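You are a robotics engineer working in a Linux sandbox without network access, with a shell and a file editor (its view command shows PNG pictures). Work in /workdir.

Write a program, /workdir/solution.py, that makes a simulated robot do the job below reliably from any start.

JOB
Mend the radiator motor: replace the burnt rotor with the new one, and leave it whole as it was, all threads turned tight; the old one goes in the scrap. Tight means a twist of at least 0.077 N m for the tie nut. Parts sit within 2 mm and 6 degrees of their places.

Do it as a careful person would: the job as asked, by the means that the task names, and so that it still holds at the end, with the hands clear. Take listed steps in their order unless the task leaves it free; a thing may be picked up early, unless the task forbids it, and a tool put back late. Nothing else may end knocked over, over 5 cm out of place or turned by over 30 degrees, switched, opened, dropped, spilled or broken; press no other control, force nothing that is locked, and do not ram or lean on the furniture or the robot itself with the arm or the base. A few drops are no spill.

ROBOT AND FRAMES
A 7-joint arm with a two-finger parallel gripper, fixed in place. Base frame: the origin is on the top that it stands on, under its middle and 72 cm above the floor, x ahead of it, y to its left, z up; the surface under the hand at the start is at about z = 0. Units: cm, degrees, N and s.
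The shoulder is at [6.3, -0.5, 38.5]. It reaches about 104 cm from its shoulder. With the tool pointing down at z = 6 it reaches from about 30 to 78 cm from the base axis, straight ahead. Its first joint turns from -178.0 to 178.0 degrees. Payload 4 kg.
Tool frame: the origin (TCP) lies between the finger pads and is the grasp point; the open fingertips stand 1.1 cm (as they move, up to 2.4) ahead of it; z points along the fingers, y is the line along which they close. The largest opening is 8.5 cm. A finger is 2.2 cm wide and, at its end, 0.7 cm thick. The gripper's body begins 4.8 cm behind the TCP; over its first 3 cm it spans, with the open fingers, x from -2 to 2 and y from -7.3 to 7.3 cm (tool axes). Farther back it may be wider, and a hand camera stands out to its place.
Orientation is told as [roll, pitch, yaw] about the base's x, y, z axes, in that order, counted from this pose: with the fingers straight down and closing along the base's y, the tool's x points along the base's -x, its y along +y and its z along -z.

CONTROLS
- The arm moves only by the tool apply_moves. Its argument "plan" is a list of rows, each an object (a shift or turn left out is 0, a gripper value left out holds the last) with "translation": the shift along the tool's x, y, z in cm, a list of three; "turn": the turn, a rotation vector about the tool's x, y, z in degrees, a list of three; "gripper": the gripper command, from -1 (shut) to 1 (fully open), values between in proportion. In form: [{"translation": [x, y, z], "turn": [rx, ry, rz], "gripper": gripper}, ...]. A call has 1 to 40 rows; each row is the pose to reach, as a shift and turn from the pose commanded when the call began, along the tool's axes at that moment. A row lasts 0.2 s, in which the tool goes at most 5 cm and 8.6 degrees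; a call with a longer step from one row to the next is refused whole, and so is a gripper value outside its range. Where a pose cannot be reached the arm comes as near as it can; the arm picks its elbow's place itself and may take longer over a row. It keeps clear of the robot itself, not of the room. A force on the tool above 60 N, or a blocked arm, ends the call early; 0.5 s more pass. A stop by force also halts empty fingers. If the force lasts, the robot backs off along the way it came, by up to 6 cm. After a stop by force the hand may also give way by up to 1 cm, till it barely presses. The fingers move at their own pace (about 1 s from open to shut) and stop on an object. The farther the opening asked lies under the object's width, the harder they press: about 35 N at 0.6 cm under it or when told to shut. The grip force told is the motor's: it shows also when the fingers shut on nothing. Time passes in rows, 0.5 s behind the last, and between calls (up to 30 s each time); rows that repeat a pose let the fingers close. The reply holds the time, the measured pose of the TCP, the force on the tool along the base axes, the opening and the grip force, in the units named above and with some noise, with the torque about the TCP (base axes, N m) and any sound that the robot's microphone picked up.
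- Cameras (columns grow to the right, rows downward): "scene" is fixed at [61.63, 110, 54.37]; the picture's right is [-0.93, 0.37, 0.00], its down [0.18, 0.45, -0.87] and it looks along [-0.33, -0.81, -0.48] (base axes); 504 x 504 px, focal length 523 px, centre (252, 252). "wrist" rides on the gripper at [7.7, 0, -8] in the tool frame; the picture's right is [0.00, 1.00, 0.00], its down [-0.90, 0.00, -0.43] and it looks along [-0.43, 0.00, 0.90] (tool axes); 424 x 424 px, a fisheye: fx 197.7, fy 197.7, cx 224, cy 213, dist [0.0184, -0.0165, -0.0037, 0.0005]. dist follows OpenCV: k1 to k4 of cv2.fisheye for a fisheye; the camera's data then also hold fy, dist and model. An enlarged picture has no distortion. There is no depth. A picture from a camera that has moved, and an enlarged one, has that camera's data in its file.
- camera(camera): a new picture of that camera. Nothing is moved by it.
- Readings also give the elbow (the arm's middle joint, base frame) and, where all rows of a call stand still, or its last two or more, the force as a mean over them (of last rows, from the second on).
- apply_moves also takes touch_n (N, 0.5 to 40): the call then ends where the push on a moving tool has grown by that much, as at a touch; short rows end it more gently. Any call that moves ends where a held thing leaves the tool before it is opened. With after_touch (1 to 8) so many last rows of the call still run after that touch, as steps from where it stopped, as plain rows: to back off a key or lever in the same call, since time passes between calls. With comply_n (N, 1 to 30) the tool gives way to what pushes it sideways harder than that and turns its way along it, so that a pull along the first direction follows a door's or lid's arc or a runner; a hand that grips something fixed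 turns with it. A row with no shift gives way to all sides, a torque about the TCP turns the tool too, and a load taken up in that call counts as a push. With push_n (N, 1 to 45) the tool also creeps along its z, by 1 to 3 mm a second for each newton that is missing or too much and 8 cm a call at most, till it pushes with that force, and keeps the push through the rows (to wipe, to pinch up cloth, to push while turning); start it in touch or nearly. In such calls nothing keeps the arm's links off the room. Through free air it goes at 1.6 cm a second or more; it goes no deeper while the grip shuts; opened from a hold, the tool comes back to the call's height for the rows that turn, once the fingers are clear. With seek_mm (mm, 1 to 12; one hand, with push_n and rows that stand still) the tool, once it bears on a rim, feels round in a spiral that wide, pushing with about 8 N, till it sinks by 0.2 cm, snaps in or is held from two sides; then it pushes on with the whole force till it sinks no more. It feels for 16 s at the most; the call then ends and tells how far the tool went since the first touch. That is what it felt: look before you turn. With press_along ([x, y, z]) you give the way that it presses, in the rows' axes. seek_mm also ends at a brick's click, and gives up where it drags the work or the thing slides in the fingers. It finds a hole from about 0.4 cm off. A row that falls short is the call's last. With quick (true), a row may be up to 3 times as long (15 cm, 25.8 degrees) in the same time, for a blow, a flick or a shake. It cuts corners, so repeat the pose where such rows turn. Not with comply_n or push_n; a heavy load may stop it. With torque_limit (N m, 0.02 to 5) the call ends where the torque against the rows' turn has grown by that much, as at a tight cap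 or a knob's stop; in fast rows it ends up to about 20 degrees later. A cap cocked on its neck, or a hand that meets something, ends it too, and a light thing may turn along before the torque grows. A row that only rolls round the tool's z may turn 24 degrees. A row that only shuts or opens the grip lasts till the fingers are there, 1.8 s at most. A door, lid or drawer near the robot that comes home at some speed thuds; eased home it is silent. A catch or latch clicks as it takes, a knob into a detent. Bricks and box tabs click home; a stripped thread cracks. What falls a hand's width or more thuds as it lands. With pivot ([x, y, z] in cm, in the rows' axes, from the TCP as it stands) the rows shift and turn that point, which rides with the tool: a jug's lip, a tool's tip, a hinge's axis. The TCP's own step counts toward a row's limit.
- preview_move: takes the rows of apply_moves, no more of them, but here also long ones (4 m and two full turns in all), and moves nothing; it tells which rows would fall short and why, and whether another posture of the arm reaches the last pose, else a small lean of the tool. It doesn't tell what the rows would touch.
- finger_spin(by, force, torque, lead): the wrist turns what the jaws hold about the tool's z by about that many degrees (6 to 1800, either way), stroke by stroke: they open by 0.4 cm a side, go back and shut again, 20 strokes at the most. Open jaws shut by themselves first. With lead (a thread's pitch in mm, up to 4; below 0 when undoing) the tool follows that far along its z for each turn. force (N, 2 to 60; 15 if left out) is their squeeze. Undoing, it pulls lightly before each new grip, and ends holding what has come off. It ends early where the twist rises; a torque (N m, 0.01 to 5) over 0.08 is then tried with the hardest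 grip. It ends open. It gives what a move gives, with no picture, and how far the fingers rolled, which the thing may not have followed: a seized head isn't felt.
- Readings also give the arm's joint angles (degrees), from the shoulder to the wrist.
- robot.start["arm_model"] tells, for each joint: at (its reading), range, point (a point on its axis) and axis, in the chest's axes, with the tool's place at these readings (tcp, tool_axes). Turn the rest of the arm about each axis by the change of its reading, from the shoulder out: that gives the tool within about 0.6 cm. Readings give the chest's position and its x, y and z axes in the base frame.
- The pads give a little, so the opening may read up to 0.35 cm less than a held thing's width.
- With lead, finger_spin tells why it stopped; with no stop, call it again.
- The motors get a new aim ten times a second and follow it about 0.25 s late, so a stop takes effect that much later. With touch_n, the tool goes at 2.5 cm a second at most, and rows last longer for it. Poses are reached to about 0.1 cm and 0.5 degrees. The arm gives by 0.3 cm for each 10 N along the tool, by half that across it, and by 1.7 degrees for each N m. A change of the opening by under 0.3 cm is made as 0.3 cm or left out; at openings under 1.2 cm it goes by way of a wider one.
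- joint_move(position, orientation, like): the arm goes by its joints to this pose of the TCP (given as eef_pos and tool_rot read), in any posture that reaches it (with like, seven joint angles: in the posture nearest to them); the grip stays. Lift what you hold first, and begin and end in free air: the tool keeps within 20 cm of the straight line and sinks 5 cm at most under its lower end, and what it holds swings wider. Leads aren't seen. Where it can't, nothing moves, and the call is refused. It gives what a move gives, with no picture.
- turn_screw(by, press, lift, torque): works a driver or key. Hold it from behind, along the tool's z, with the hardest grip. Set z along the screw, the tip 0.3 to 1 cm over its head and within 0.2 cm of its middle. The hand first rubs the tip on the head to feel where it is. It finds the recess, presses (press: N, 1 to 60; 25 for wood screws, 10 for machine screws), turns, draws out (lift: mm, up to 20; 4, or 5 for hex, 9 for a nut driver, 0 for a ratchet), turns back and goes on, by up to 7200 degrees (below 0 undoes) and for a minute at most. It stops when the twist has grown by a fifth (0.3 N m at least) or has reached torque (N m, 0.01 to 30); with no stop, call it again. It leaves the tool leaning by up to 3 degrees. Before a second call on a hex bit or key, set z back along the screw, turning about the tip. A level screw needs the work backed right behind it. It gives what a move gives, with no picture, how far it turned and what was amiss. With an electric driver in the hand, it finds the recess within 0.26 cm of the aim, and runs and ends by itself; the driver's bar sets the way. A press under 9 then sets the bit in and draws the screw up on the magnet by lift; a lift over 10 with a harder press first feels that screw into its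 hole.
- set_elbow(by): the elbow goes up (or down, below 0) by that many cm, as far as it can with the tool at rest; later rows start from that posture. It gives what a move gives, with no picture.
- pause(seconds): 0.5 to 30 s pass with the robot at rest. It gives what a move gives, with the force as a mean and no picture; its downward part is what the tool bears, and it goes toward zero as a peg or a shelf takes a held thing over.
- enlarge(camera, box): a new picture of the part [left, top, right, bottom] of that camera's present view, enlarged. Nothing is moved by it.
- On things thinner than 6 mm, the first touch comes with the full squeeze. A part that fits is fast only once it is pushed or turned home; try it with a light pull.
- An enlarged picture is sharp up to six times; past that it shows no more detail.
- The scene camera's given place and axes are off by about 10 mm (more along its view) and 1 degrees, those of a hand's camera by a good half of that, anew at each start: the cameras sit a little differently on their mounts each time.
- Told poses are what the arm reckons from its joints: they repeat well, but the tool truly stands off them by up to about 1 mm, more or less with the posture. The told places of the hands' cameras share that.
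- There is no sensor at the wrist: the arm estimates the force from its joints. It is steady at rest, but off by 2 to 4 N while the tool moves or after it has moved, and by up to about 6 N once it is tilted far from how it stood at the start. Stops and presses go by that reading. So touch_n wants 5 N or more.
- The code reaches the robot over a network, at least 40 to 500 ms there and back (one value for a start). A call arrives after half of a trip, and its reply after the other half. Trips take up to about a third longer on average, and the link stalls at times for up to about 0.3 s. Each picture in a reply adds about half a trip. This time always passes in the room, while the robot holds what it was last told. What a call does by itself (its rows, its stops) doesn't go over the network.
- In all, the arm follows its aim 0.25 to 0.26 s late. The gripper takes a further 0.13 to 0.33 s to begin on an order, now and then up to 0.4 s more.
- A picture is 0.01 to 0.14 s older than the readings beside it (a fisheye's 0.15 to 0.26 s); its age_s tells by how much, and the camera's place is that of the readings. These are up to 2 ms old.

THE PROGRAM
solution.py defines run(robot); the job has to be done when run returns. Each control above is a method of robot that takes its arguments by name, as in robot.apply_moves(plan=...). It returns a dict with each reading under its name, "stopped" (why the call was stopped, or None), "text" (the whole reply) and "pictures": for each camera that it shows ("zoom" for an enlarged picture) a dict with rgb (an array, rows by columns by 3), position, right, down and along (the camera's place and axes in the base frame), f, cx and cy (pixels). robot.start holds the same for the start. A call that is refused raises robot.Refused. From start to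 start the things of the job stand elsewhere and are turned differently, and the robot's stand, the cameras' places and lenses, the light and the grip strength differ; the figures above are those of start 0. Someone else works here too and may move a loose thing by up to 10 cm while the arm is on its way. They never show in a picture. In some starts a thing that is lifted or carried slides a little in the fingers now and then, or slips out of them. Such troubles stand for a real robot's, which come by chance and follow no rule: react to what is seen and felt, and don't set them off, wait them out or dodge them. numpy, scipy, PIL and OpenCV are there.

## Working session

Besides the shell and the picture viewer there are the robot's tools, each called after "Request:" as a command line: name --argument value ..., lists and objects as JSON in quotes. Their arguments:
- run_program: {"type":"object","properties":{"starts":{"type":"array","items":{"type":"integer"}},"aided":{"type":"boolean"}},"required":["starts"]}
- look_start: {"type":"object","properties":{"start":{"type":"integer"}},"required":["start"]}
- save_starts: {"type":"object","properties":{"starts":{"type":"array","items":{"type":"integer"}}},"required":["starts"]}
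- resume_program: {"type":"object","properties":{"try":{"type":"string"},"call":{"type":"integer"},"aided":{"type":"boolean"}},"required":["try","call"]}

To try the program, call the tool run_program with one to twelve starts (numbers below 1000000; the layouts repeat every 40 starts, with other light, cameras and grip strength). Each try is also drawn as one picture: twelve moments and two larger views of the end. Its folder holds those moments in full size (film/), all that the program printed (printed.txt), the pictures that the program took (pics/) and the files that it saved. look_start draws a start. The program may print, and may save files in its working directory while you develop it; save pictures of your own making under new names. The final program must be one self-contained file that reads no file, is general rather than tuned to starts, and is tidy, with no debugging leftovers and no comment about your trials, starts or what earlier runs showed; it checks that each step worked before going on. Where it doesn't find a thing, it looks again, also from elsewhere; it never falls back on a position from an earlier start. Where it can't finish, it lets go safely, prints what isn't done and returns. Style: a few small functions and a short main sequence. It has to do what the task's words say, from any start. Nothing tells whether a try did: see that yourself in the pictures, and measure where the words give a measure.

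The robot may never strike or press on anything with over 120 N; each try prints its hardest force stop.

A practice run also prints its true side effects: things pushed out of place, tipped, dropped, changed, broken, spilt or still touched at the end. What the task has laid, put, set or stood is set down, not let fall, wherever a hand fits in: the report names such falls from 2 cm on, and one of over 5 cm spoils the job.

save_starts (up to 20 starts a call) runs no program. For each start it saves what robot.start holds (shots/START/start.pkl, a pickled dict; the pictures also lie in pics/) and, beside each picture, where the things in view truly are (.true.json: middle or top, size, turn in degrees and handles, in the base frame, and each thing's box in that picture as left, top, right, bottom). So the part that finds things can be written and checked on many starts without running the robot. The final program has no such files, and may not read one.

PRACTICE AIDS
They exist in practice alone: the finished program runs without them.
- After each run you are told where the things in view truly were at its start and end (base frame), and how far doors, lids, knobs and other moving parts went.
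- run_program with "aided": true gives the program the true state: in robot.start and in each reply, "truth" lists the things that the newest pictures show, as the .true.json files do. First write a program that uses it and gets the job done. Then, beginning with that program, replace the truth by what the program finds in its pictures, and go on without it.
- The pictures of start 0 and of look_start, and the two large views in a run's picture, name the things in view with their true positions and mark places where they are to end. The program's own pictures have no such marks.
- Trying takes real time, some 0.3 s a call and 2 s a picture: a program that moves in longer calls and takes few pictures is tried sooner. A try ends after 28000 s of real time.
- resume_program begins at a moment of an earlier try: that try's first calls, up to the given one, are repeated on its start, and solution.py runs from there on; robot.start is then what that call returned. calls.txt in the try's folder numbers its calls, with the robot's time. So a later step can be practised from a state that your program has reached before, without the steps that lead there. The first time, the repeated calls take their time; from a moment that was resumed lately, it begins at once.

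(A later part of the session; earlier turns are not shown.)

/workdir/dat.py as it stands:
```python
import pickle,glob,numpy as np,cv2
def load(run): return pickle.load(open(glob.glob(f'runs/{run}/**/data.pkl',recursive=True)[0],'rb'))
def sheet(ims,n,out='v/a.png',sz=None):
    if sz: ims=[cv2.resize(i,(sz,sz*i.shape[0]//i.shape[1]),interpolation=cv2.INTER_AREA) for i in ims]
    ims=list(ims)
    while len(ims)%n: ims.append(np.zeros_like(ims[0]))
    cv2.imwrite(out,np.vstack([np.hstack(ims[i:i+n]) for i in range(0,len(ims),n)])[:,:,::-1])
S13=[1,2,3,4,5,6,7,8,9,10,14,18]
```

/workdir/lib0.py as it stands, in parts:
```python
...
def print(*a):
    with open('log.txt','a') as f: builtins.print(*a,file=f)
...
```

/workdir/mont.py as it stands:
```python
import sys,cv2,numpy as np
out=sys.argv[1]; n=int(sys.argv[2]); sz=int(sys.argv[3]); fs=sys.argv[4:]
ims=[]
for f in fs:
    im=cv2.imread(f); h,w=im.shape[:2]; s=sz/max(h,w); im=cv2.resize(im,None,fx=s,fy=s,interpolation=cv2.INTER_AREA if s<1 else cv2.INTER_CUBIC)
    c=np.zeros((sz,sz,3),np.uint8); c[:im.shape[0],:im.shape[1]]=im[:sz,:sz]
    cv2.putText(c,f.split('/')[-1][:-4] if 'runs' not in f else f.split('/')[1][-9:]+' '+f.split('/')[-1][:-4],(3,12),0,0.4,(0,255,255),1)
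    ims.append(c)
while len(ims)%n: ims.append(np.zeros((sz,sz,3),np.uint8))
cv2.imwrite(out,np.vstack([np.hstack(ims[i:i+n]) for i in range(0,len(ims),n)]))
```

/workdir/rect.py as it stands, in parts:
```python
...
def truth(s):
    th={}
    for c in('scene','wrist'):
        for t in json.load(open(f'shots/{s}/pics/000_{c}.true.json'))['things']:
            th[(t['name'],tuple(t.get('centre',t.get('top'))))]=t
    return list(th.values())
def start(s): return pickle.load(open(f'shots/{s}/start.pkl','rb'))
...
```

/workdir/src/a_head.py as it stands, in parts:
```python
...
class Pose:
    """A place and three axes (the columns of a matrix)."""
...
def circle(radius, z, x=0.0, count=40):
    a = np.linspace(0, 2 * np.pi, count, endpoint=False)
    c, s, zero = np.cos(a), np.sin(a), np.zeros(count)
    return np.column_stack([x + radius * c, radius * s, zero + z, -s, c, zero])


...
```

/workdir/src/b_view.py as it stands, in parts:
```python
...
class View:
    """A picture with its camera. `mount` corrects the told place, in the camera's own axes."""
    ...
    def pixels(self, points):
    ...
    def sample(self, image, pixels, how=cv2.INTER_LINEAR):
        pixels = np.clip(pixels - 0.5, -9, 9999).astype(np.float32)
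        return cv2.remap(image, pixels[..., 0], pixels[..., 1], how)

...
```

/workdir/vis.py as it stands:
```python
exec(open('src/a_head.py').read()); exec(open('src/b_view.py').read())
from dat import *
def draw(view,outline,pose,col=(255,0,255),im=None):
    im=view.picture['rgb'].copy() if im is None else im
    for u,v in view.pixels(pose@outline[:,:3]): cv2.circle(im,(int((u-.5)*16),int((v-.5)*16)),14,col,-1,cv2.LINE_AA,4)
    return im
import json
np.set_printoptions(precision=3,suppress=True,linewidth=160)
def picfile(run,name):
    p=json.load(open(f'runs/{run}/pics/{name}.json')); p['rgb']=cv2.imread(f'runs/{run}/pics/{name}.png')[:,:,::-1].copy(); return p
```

View /workdir/v/a.png

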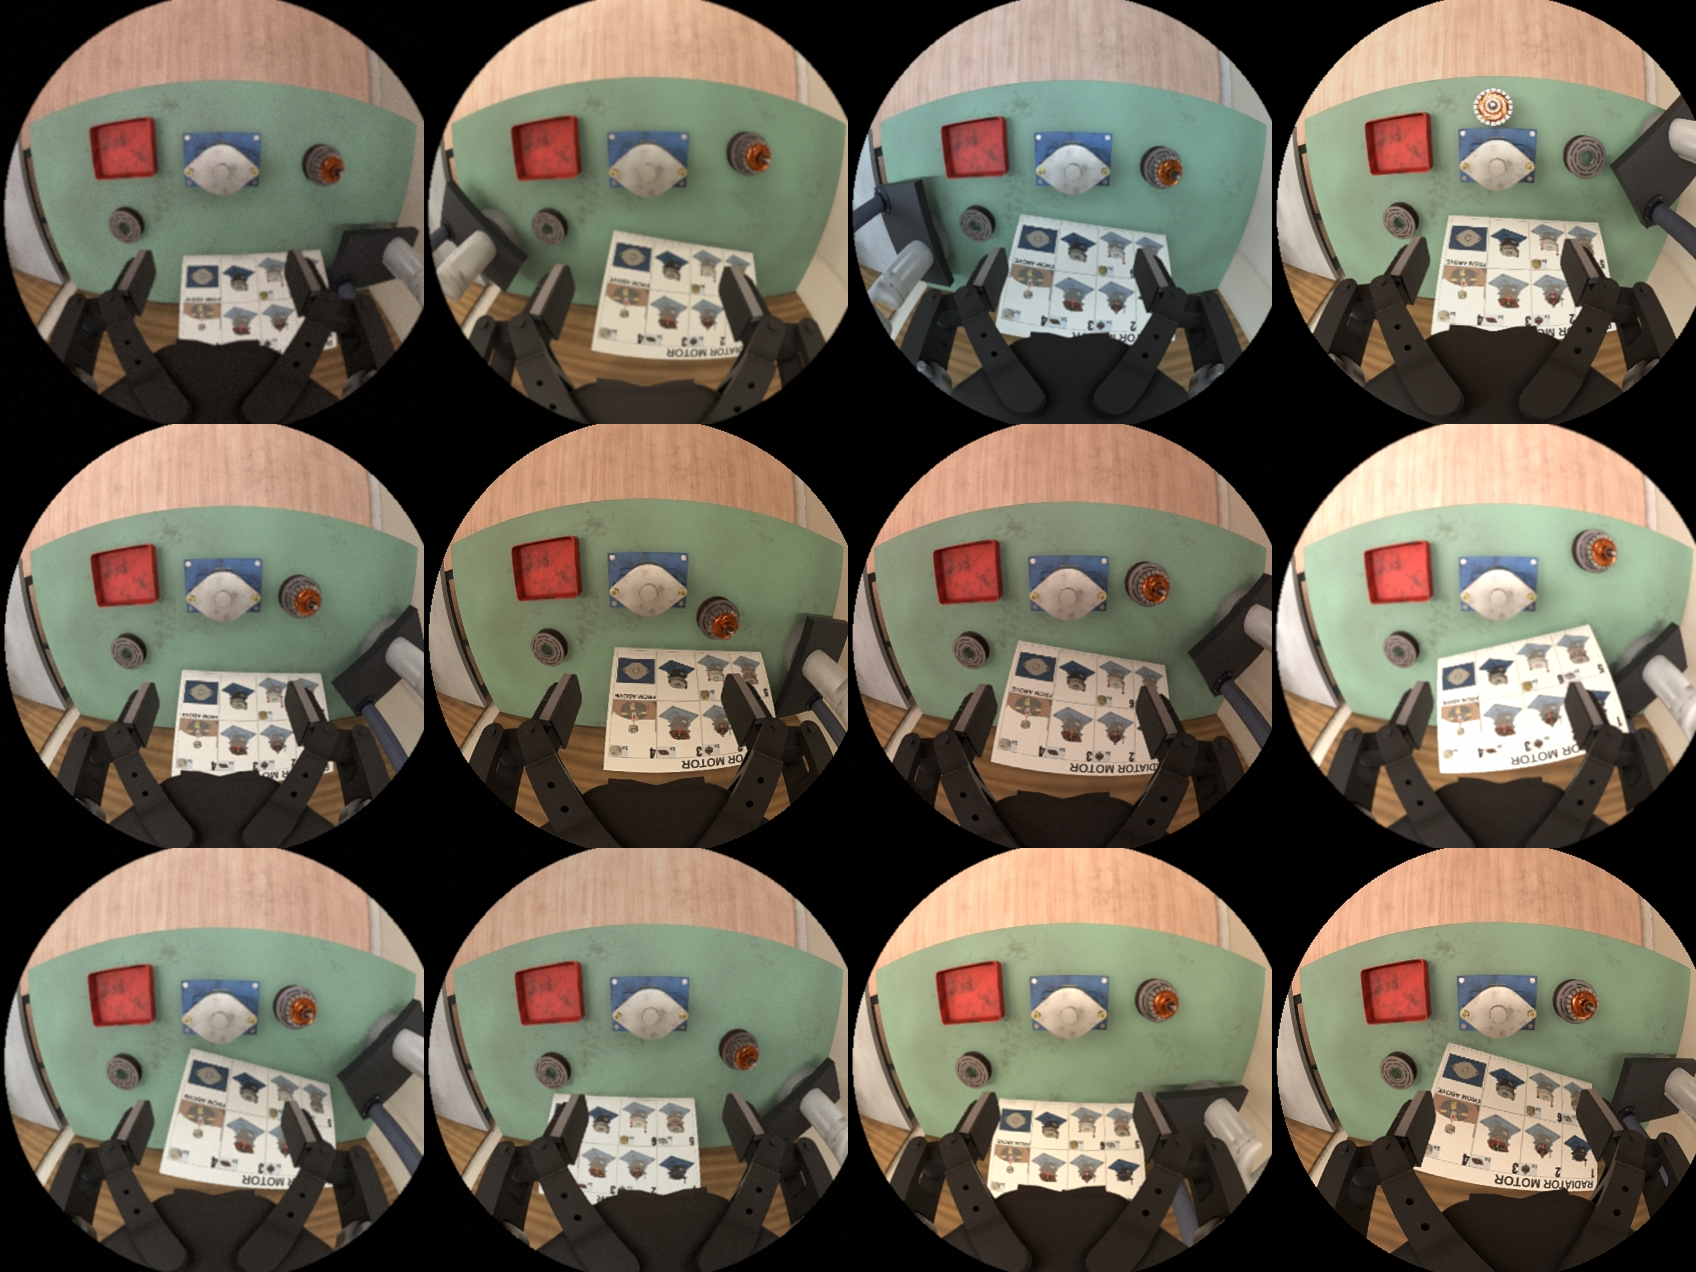

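```bash
cd /workdir; ls runs; for r in 007 009 010 011; do ls runs/${r}_*/pics/*.png | tr '\n' ' '; echo; done | sed -e 's#runs/[0-9]*_start0/pics/##g' | cut -c1-1500; cat e6.py e7.py e8.py
```

```text
002_start1
004_start10
005_start0
006_start0
007_start0
008_start0
009_start0
010_start0
011_start0
012_start0
013_start1
013_start10
013_start14
013_start18
013_start2
013_start3
013_start4
013_start5
013_start6
013_start7
013_start8
013_start9
014_start0
014_start6
057_zoom.png 064_wrist.png 065_wrist.png 066_zoom.png 119_wrist.png 123_wrist.png 129_wrist.png 133_wrist.png 134_zoom.png 135_wrist.png 136_zoom.png 140_wrist.png 141_zoom.png 144_wrist.png 145_wrist.png 146_zoom.png 147_scene.png 148_zoom.png 154_wrist.png 157_wrist.png 158_wrist.png 159_zoom.png 160_wrist.png 161_zoom.png 162_scene.png 163_zoom.png 
166_zoom.png 172_wrist.png 173_zoom.png 175_wrist.png 176_wrist.png 177_zoom.png 183_wrist.png 184_zoom.png 191_wrist.png 192_zoom.png 197_wrist.png 198_zoom.png 199_scene.png 200_zoom.png 202_wrist.png 203_wrist.png 204_zoom.png 211_wrist.png 212_zoom.png 217_wrist.png 218_zoom.png 219_scene.png 220_zoom.png 223_wrist.png 224_zoom.png 232_wrist.png 233_wrist.png 234_zoom.png 235_scene.png 236_zoom.png 
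239_zoom.png 243_wrist.png 246_wrist.png 247_scene.png 248_zoom.png 250_wrist.png 253_wrist.png 254_scene.png 255_zoom.png 260_wrist.png 261_zoom.png 262_wrist.png 263_zoom.png 268_wrist.png 269_wrist.png 270_zoom.png 275_wrist.png 276_wrist.png 277_zoom.png 280_wrist.png 
282_wrist.png 293_wrist.png 294_wrist.png 295_zoom.png 297_wrist.png 300_wrist.png 307_wrist.png 310_wrist.png 313_wrist.png 320_wrist.png 321_wrist.png 322_zoom.png 324_wrist.png 327_wrist.png 335_wrist.png 336_wrist.png 337_zoom.png 339_wrist.png 340_wrist.png 341_zoom.png 344_wrist.png 345_wrist.png 346_zoom.png 349_wrist.png 350_wrist.png 351_zoom.png 
def run(robot):
    a=Arm(robot); t0=time.time()
    M=np.array([28,39,0.]); Z=np.array([0,0,1.]); U=np.array([0,1.,0]); V=np.array([-1.,0,0])
    d=U*np.cos(np.radians(30))+V*np.sin(np.radians(30)); t=np.radians(42)
    z=d*np.sin(t)-Z*np.cos(t); x=d*np.cos(t)+Z*np.sin(t); R=np.column_stack([x,np.cross(z,x),z])
    tip=M+26.5*U-2.5*V+0.4*Z
    a.move(M+28*Z); a.move(M+20*U-6*V+28*Z); a.move(tip-10.2*z+10*Z,R); look(a,'burnt')
    a.move(tip-10.2*z+2*Z,R); a.move(tip-10.2*z-0.5*Z,R,step=0.3,touch_n=7); look(a,'burnt'); a.zoom_at(tip+4*Z,60,'scene')
    a.grip(5); look(a,'burnt'); a.move(a.cp-6*z,step=1); a.move(a.cp+15*Z); look(a,'burnt','scrap'); a.zoom_at(tip+4*Z,60,'scene')
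    N=np.array([29.2,14.9,0]); a.move(M+28*Z,rot(0)); go(a,N+17*Z,rot(0)); a.zoom_at(N+7*Z,70); a.zoom_at(N+10*Z,35)
    go(a,N+10.2*Z,rot(0),step=1); a.grip(0); a.move(N+16*Z,step=1); a.move(N+26*Z); look(a,'new'); a.zoom_at(N+24*Z,70)
    go(a,M+26*Z,rot(0)); go(a,M+20*Z,rot(0)); look(a,'new'); a.zoom_at(M+16*Z,90)
    a.move(M+11.0*Z,step=0.3,touch_n=8); look(a,'new')
    print(time.time()-t0)
def run(robot):
    a=Arm(robot); t0=time.time()
    M=np.array([28,39,0.]); Z=np.array([0,0,1.])
    a.grip(4.5); a.move(M+20*Z,rot(0))
    def fetch(P,z,w,yaw=0):
        P=np.array([*P,0.]); a.move(P+20*Z,rot(yaw),grip=w/4.25-1); a.move(P+(z+2)*Z); go(a,P+z*Z,rot(yaw),step=1); a.grip(0); a.move(P+20*Z)
    fetch([36.07,1.0],2.6,7.4); go(a,M+17*Z,rot(0)); look(a,'brush'); a.zoom_at(M+14*Z,120)
    a.move(M+11*Z,step=0.3,touch_n=6); look(a,'brush'); a.grip(7.4); a.move(M+20*Z); look(a,'brush')
    fetch([40,43],2.65,3.2); go(a,M+16*Z,rot(0)); look(a,'spacer'); a.move(M+13*Z,step=0.3,touch_n=6); look(a,'spacer'); a.grip(3.2); a.move(M+20*Z); look(a,'spacer')
    fetch([40.5,17.08],5.3,5); go(a,M+19.5*Z,rot(0)); look(a,'cover'); a.zoom_at(M+16*Z,120); a.move(M+14*Z,step=0.3,touch_n=8); look(a,'cover'); a.grip(5); a.move(M+20*Z); look(a,'cover')
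    fetch([40.07,32.93],2.65,2.4,30); n=M+[0,-5.7,0]; go(a,n+17*Z,rot(0)); look(a,'nut'); a.zoom_at(n+14*Z,35); a.move(n+15*Z,step=0.2,touch_n=6); look(a,'nut'); a.zoom_at(n+14*Z,35)
    print(time.time()-t0)
    for k in range(2):
        r=a.take(robot.finger_spin(by=1800,force=20,lead=1.0,torque=0.12),'spin'); print(r['text']); look(a,'nut')
        a.zoom_at(n+14*Z,35)
        if r['stopped']: break
    print(time.time()-t0)
def run(robot):
    a=Arm(robot); t0=time.time()
    M=np.array([28,39,0.]); Z=np.array([0,0,1.]); n=M+[0,-5.7,0]
    a.move(n+15.05*Z,rot(19.6),hold=3)
    for k in range(2):
        r=a.take(robot.finger_spin(by=1800,force=20,lead=1.0,torque=0.12),'spin'); print(r['text'].split('chest axes')[1]); look(a,'nut')
        a.zoom_at(n+14*Z,35)
        if r['stopped']: break
    print(a.truth)
    a.sync()
    a.take(robot.pause(seconds=1))
    a.grip(0); 
    for k in range(6):
        roll(a,3); a.take(robot.pause(seconds=0.5)); look(a,'nut')
    roll(a,-18); a.take(robot.pause(seconds=0.5)); look(a,'nut')
    a.grip(2.4)
    print(time.time()-t0)
```

```bash
cd /workdir; p(){ for n in ${@:2}; do ls runs/$1_start0/pics/${n}_*.png; done; }; python mont.py v/a.png 4 424 $(p 007 133 134 136 141 145 146 158 159 161) $(p 009 176 177 184)
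```

```text
(no output)
```

View /workdir/v/a.png

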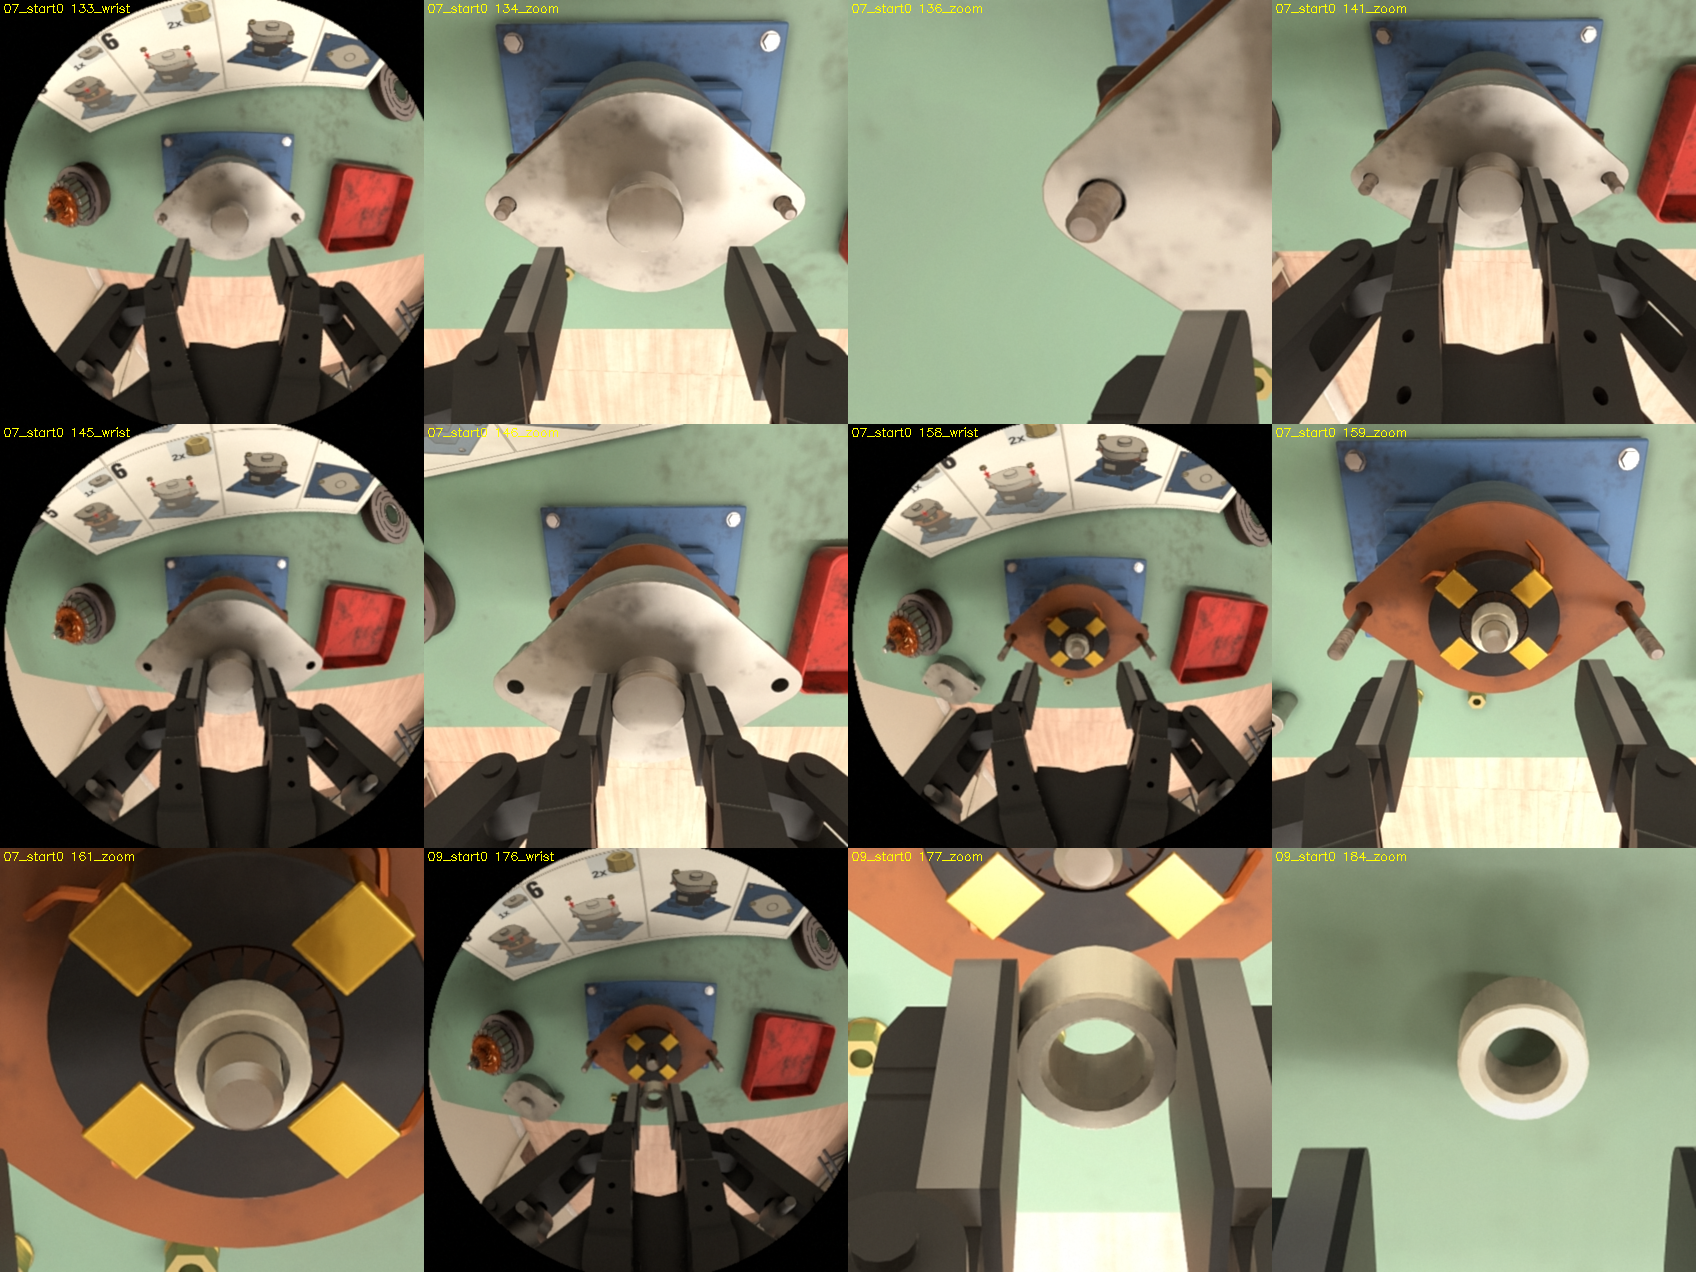

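```bash
cd /workdir; p(){ for n in ${@:2}; do ls runs/$1_start0/pics/${n}_*.png; done; }; python mont.py v/b.png 4 424 $(p 009 192 204 212 218 224 234) $(p 010 261 263 270 277) $(p 011 295 322 337 341 294 321)
```

```text
(no output)
```

View /workdir/v/b.png

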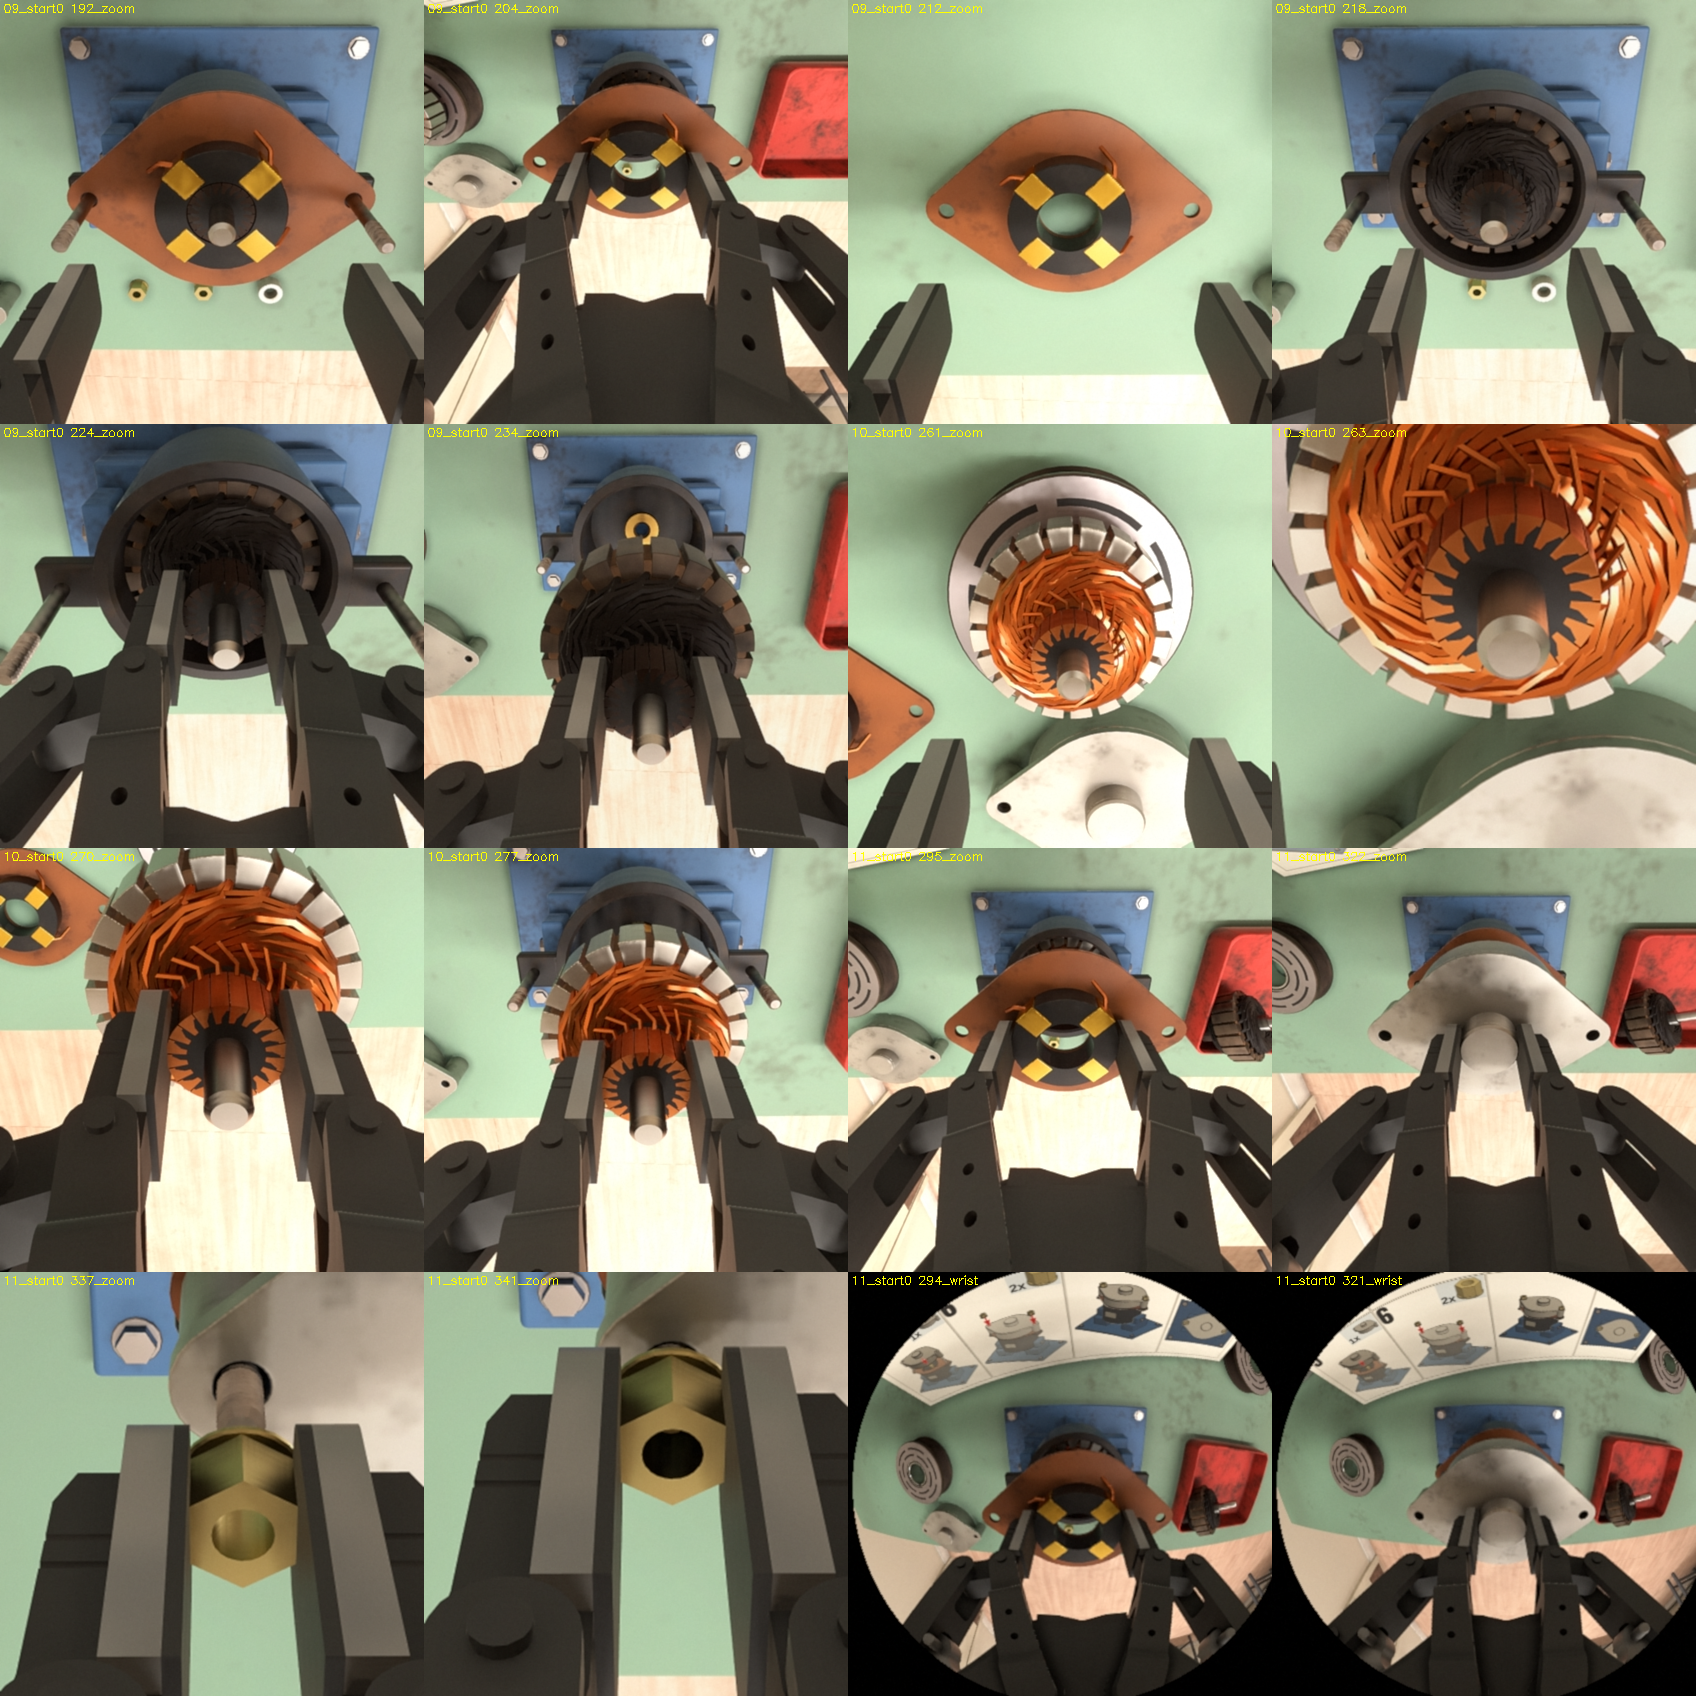

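```bash
cd /workdir; cat > t5.py <<'E'
from vis import *
from rect import truth,start
print(start(0)['arm_model'])
print(start(0).keys())
print([t for t in truth(0) if t['name'] in('end cover','scrap tray','scrap','new rotor')])
zs=set()
for s in range(40):
    for t in truth(s):
        if t['name'] in('end cover','tie nut','new rotor'): zs.add((t['name'],t['centre'][2],t.get('tilt')))
print(zs)
print(set(tuple(np.round(start(s)['arm_model']['joints'][1]['point'],0)) if isinstance(start(s)['arm_model'],dict) and 'joints' in start(s)['arm_model'] else 0 for s in range(1)))
print(set(tuple(start(s)['chest position']) for s in range(40)))
E
python t5.py; cat runs/011_start0/calls.txt | tail -12 | cut -c1-200; grep -h "spin" runs/014_start0/log.txt | cut -c1-600 | head -4
```

```text
{'at': [30.09, 15.34, -14.78, 87.08, 3.95, 78.01, 134.76], 'range': [[-175.0, 175.0], [-126.0, 126.0], [-175.0, 175.0], [2.0, 145.0], [-175.0, 175.0], [-117.0, 117.0], [-175.0, 175.0]], 'point': [[6.0, 0.0, -12.83], [6.27, -0.47, 0.0], [11.4, 1.77, 20.29], [15.77, 5.02, 40.62], [29.71, 19.94, 36.37], [37.0, 27.3, 34.18], [37.01, 27.33, 17.44]], 'axis': [[0.0, 0.0, 1.0], [-0.5013, 0.8652, 0.0], [-0.2289, -0.1326, -0.9644], [-0.6976, 0.7133, 0.0675], [-0.6898, -0.694, 0.2063], [-0.7093, 0.7049, 0.0], [-0.0011, -0.0011, 1.0]], 'slides': [False, False, False, False, False, False, False], 'tcp': [37.02, 27.35, 3.23], 'tool_axes': [[-1.0, 0.0011, -0.0011], [0.0011, 1.0, 0.0011], [0.0011, 0.0011, -1.0]]}
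dict_keys(['stopped', 'text', 'time', 'eef_pos', 'tool_rot', 'wrist_force', 'ft_torque', 'grip_width', 'gripper_force', 'joint angles', 'elbow', 'chest position', 'chest axes', 'pictures', 'arm_model'])
[{'name': 'new rotor', 'centre': [29.2, 14.9, 5.5], 'size': [7.6, 7.6, 11.0], 'yaw': 69.0, 'tilt': 0, 'foot_top_z': [0.0, 11.0], 'box': [151, 106, 189, 144]}, {'name': 'end cover', 'centre': [28.0, 39.0, 11.7], 'size': [13.3, 9.2, 4.2], 'yaw': 90.0, 'tilt': 0, 'foot_top_z': [9.6, 13.8], 'box': [251, 92, 322, 146]}, {'name': 'scrap', 'top': [32.0, 63.0, 0.4], 'size': [16.4, 13.4], 'yaw': 90.0}]
{('new rotor', 5.5, 0), ('end cover', 11.7, 0), ('tie nut', 12.8, 0)}
{0}
{(-0.0, -0.0, 38.5), (0.01, 0.01, 38.46), (0.01, -0.0, 38.47), (-0.01, -0.02, 38.47), (-0.02, 0.0, 38.46), (-0.0, 0.01, 38.48), (-0.01, -0.0, 38.49), (-0.01, 0.0, 38.48), (0.01, 0.0, 38.48), (-0.0, -0.01, 38.48), (0.01, 0.01, 38.47), (-0.01, 0.01, 38.47), (-0.01, -0.01, 38.51), (-0.03, -0.01, 38.48), (-0.02, 0.0, 38.47), (0.01, 0.02, 38.46), (0.0, 0.0, 38.47), (0.02, -0.0, 38.48), (-0.01, 0.03, 38.46), (-0.0, -0.01, 38.5), (-0.01, 0.01, 38.49), (-0.03, 0.02, 38.49), (0.0, -0.0, 38.48), (-0.01, -0.01, 38.49), (-0.01, -0.01, 38.48), (0.01, -0.0, 38.46), (0.01, -0.01, 38.48), (0.0, -0.02, 38.49), (0.0, -0.02, 38.48)}
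308 611.6 s apply_moves
309 611.6 s camera
310 611.7 s camera
311 611.8 s enlarge
312 676.0 s finger_spin
313 676.1 s camera
314 676.1 s camera
315 676.2 s enlarge
316 747.7 s finger_spin
317 747.8 s camera
318 747.8 s camera
319 747.9 s enlarge
spin t=30.7 p=[27.98, 44.75, 15.1] rot=[0.0, 0.0, -59.7] F=[-1.8, -1.1, 0.0] T=[0.24, -0.25, 0.12] w=1.94 gf=0.1 q7=31.2 stop=None pics=[] ['mean force: [-1.73, -1.04, -0.07]', 'fingers rolled: -120.0', 'strokes: 2']
spinNone t=55.8 p=[28.01, 44.72, 15.06] rot=[-0.2, -0.3, -101.2] F=[-1.0, -0.4, -1.1] T=[0.03, -0.22, 0.07] w=1.94 gf=0.0 q7=-0.7 stop=it turns too hard, or the strokes slip, at about 0.34 N m pics=[] ['mean force: [-0.89, -0.5, -0.94]', 'fingers rolled: 161.0', 'strokes: 4', 'stopped: it turns too hard, or the strokes slip, at about 0.34 N m']
spin0.1 t=67.5 p=[28.02, 44.75, 15.05] rot=[-0.1, -0.4, -101.1] F=[-1.1, -0.1, -1.2] T=[0.06, -0.16, 0.09] w=1.94 gf=0.0 q7=-0.7 stop=the twist at the wrist rose to the torque asked for pics=[] ['mean force: [-1.08, -0.15, -1.12]', 'fingers rolled: 1.0', 'strokes: 2', 'stopped: the twist at the wrist rose to the torque asked for']
spin0.15 t=78.6 p=[28.02, 44.76, 15.04] rot=[-0.1, -0.3, -101.2] F=[-1.1, -0.7, -1.0] T=[0.09, -0.34, -0.08] w=1.94 gf=0.1 q7=-0.8 stop=the twist at the wrist rose to the torque asked for pics=[] ['mean force: [-1.03, -0.72, -1.02]', 'fingers rolled: 1.0', 'strokes: 2', 'stopped: the twist at the wrist rose to the torque asked for']
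```

```bash
cd /workdir; cat > t6.py <<'E'
from vis import *
from rect import truth,start
def chroma(im): 
    l=np.log(im+6); return l[...,[0,2]]-l[...,[1]]
for s in S13:
    D=load(f'013_start{s}'); c=[t for t in D[0]['truth'] if t['name']=='end cover'][0]
    M=Pose(np.array(c['centre'])*[1,1,0],c['yaw']); m=pickle.load(open('mounts13.pkl','rb'))[s][:6]
    v=View(D[0]['pic'],m); b=cv2.GaussianBlur(v.rgb,(0,0),1.0)
    N=np.array([t for t in D[0]['truth'] if t['name']=='new rotor'][0]['centre'])*[1,1,0]
    def at(P):
        P=np.array(P,float).reshape(1,-1,3); return np.median(chroma(v.sample(b,v.pixels(P)))[0],axis=0)
    g=at(M@[[12,-12,0],[-12,-14,0],[12,8,0],[38,0,0]])
    ring=circle(2.2,7.2)[:,:3]
    print(s,'green',g,'blue',at(M@[[5,-5.5,.6],[-5,-5.5,.6],[0,-5.8,.6]])-g,'red',at(M@[[24,-4,.4],[22,-2,.4],[26,-6,.4]])-g,'cover',at(M@[[3,0,12.3],[-3,0,12.3],[0,-3,12.3]])-g,'copper',at(N+ring)-g,'nut',at(M@[[5.7,.45,13.3],[-5.7,.45,13.3],[5.7,-.45,13.3],[-5.7,-.45,13.3]])-g,'floor',at(M@[[0,-25,0]])-g)
print()
for s in range(0,40,3):
    d=start(s); c=[t for t in truth(s) if t['name']=='end cover'][0];M=Pose(np.array(c['centre'])*[1,1,0],c['yaw'])
    v=View(d['pictures']['scene']); ch=chroma(cv2.GaussianBlur(v.rgb,(0,0),1.0))
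    px=v.pixels(M@np.array([0,0,1.])).astype(int); w=ch[px[1]-40:px[1]+40,px[0]-50:px[0]+50].reshape(-1,2)
    d_=w[:,1]-w[:,0]
    gr=ch.reshape(-1,2); gr=gr[(gr[:,0]<-0.08)&(gr[:,1]<-0.03)]
    print(s,'green',np.median(gr,axis=0),len(gr),'blue',np.median(w[d_>0.5],axis=0),(d_>0.5).sum(), np.median(ch.reshape(-1,2),axis=0))
E
python t6.py
```

```text
1 green [-0.111 -0.132] blue [-0.068  0.384] red [0.948 0.072] cover [0.175 0.082] copper [ 0.792 -0.562] nut [ 0.21  -0.092] floor [0.335 0.001]
2 green [-0.121 -0.203] blue [-0.086  0.424] red [1.004 0.073] cover [0.195 0.084] copper [ 0.816 -0.607] nut [ 0.24  -0.116] floor [0.33  0.018]
3 green [-0.243 -0.07 ] blue [-0.057  0.401] red [0.97  0.073] cover [0.195 0.078] copper [ 0.827 -0.584] nut [ 0.238 -0.089] floor [0.35 0.01]
4 green [-0.101 -0.181] blue [-0.066  0.382] red [0.925 0.059] cover [0.17  0.083] copper [ 0.289 -0.044] nut [ 0.217 -0.118] floor [0.294 0.006]
5 green [-0.128 -0.156] blue [-0.072  0.417] red [0.971 0.074] cover [0.187 0.091] copper [ 0.854 -0.659] nut [ 0.243 -0.109] floor [0.338 0.025]
6 green [-0.055 -0.256] blue [-0.067  0.412] red [0.974 0.075] cover [0.184 0.098] copper [ 0.87  -0.718] nut [ 0.233 -0.116] floor [0.34  0.015]
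7 green [-0.06  -0.199] blue [-0.074  0.417] red [0.958 0.079] cover [0.198 0.096] copper [ 0.845 -0.652] nut [ 0.242 -0.111] floor [0.352 0.015]
8 green [-0.1   -0.156] blue [-0.071  0.383] red [0.903 0.057] cover [0.18  0.074] copper [ 0.799 -0.567] nut [ 0.225 -0.114] floor [0.225 0.008]
9 green [-0.142 -0.137] blue [-0.085  0.387] red [0.935 0.064] cover [0.183 0.077] copper [ 0.804 -0.607] nut [ 0.215 -0.066] floor [0.318 0.004]
10 green [-0.107 -0.168] blue [-0.078  0.386] red [0.94  0.059] cover [0.175 0.079] copper [ 0.853 -0.633] nut [ 0.21  -0.086] floor [0.298 0.002]
14 green [-0.064 -0.236] blue [-0.062  0.402] red [0.948 0.064] cover [0.179 0.09 ] copper [ 0.809 -0.635] nut [ 0.219 -0.101] floor [0.314 0.015]
18 green [-0.057 -0.231] blue [-0.067  0.405] red [0.939 0.075] cover [0.186 0.095] copper [ 0.848 -0.655] nut [ 0.22  -0.117] floor [0.347 0.001]

0 green [-0.143 -0.165] 46364 blue [-0.296  0.307] 2366 [ 0.084 -0.131]
3 green [-0.158 -0.165] 45468 blue [-0.291  0.274] 2155 [ 0.073 -0.15 ]
6 green [-0.106 -0.263] 50470 blue [-0.273  0.238] 348 [ 0.129 -0.251]
9 green [-0.166 -0.132] 55580 blue [-0.321  0.329] 3170 [ 0.059 -0.126]
12 green [-0.127 -0.168] 42007 blue [-0.282  0.27 ] 1277 [ 0.104 -0.148]
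15 green [-0.162 -0.171] 62411 blue [-0.303  0.308] 2654 [ 0.07  -0.129]
18 green [-0.125 -0.229] 38511 blue [-0.286  0.264] 1547 [ 0.126 -0.233]
21 green [-0.111 -0.222] 48534 blue [-0.277  0.253] 667 [ 0.113 -0.217]
24 green [-0.123 -0.227] 42714 blue [-0.277  0.26 ] 955 [ 0.123 -0.214]
27 green [-0.101 -0.178] 44126 blue [-0.261  0.289] 1777 [ 0.113 -0.161]
30 green [-0.186 -0.147] 46624 blue [-0.327  0.332] 3167 [ 0.045 -0.107]
33 green [-0.199 -0.151] 53110 blue [-0.32   0.287] 3146 [ 0.034 -0.14 ]
36 green [-0.112 -0.212] 61533 blue [-0.259  0.276] 1258 [ 0.119 -0.182]
39 green [-0.115 -0.192] 48436 blue [-0.271  0.282] 1814 [ 0.115 -0.195]
```

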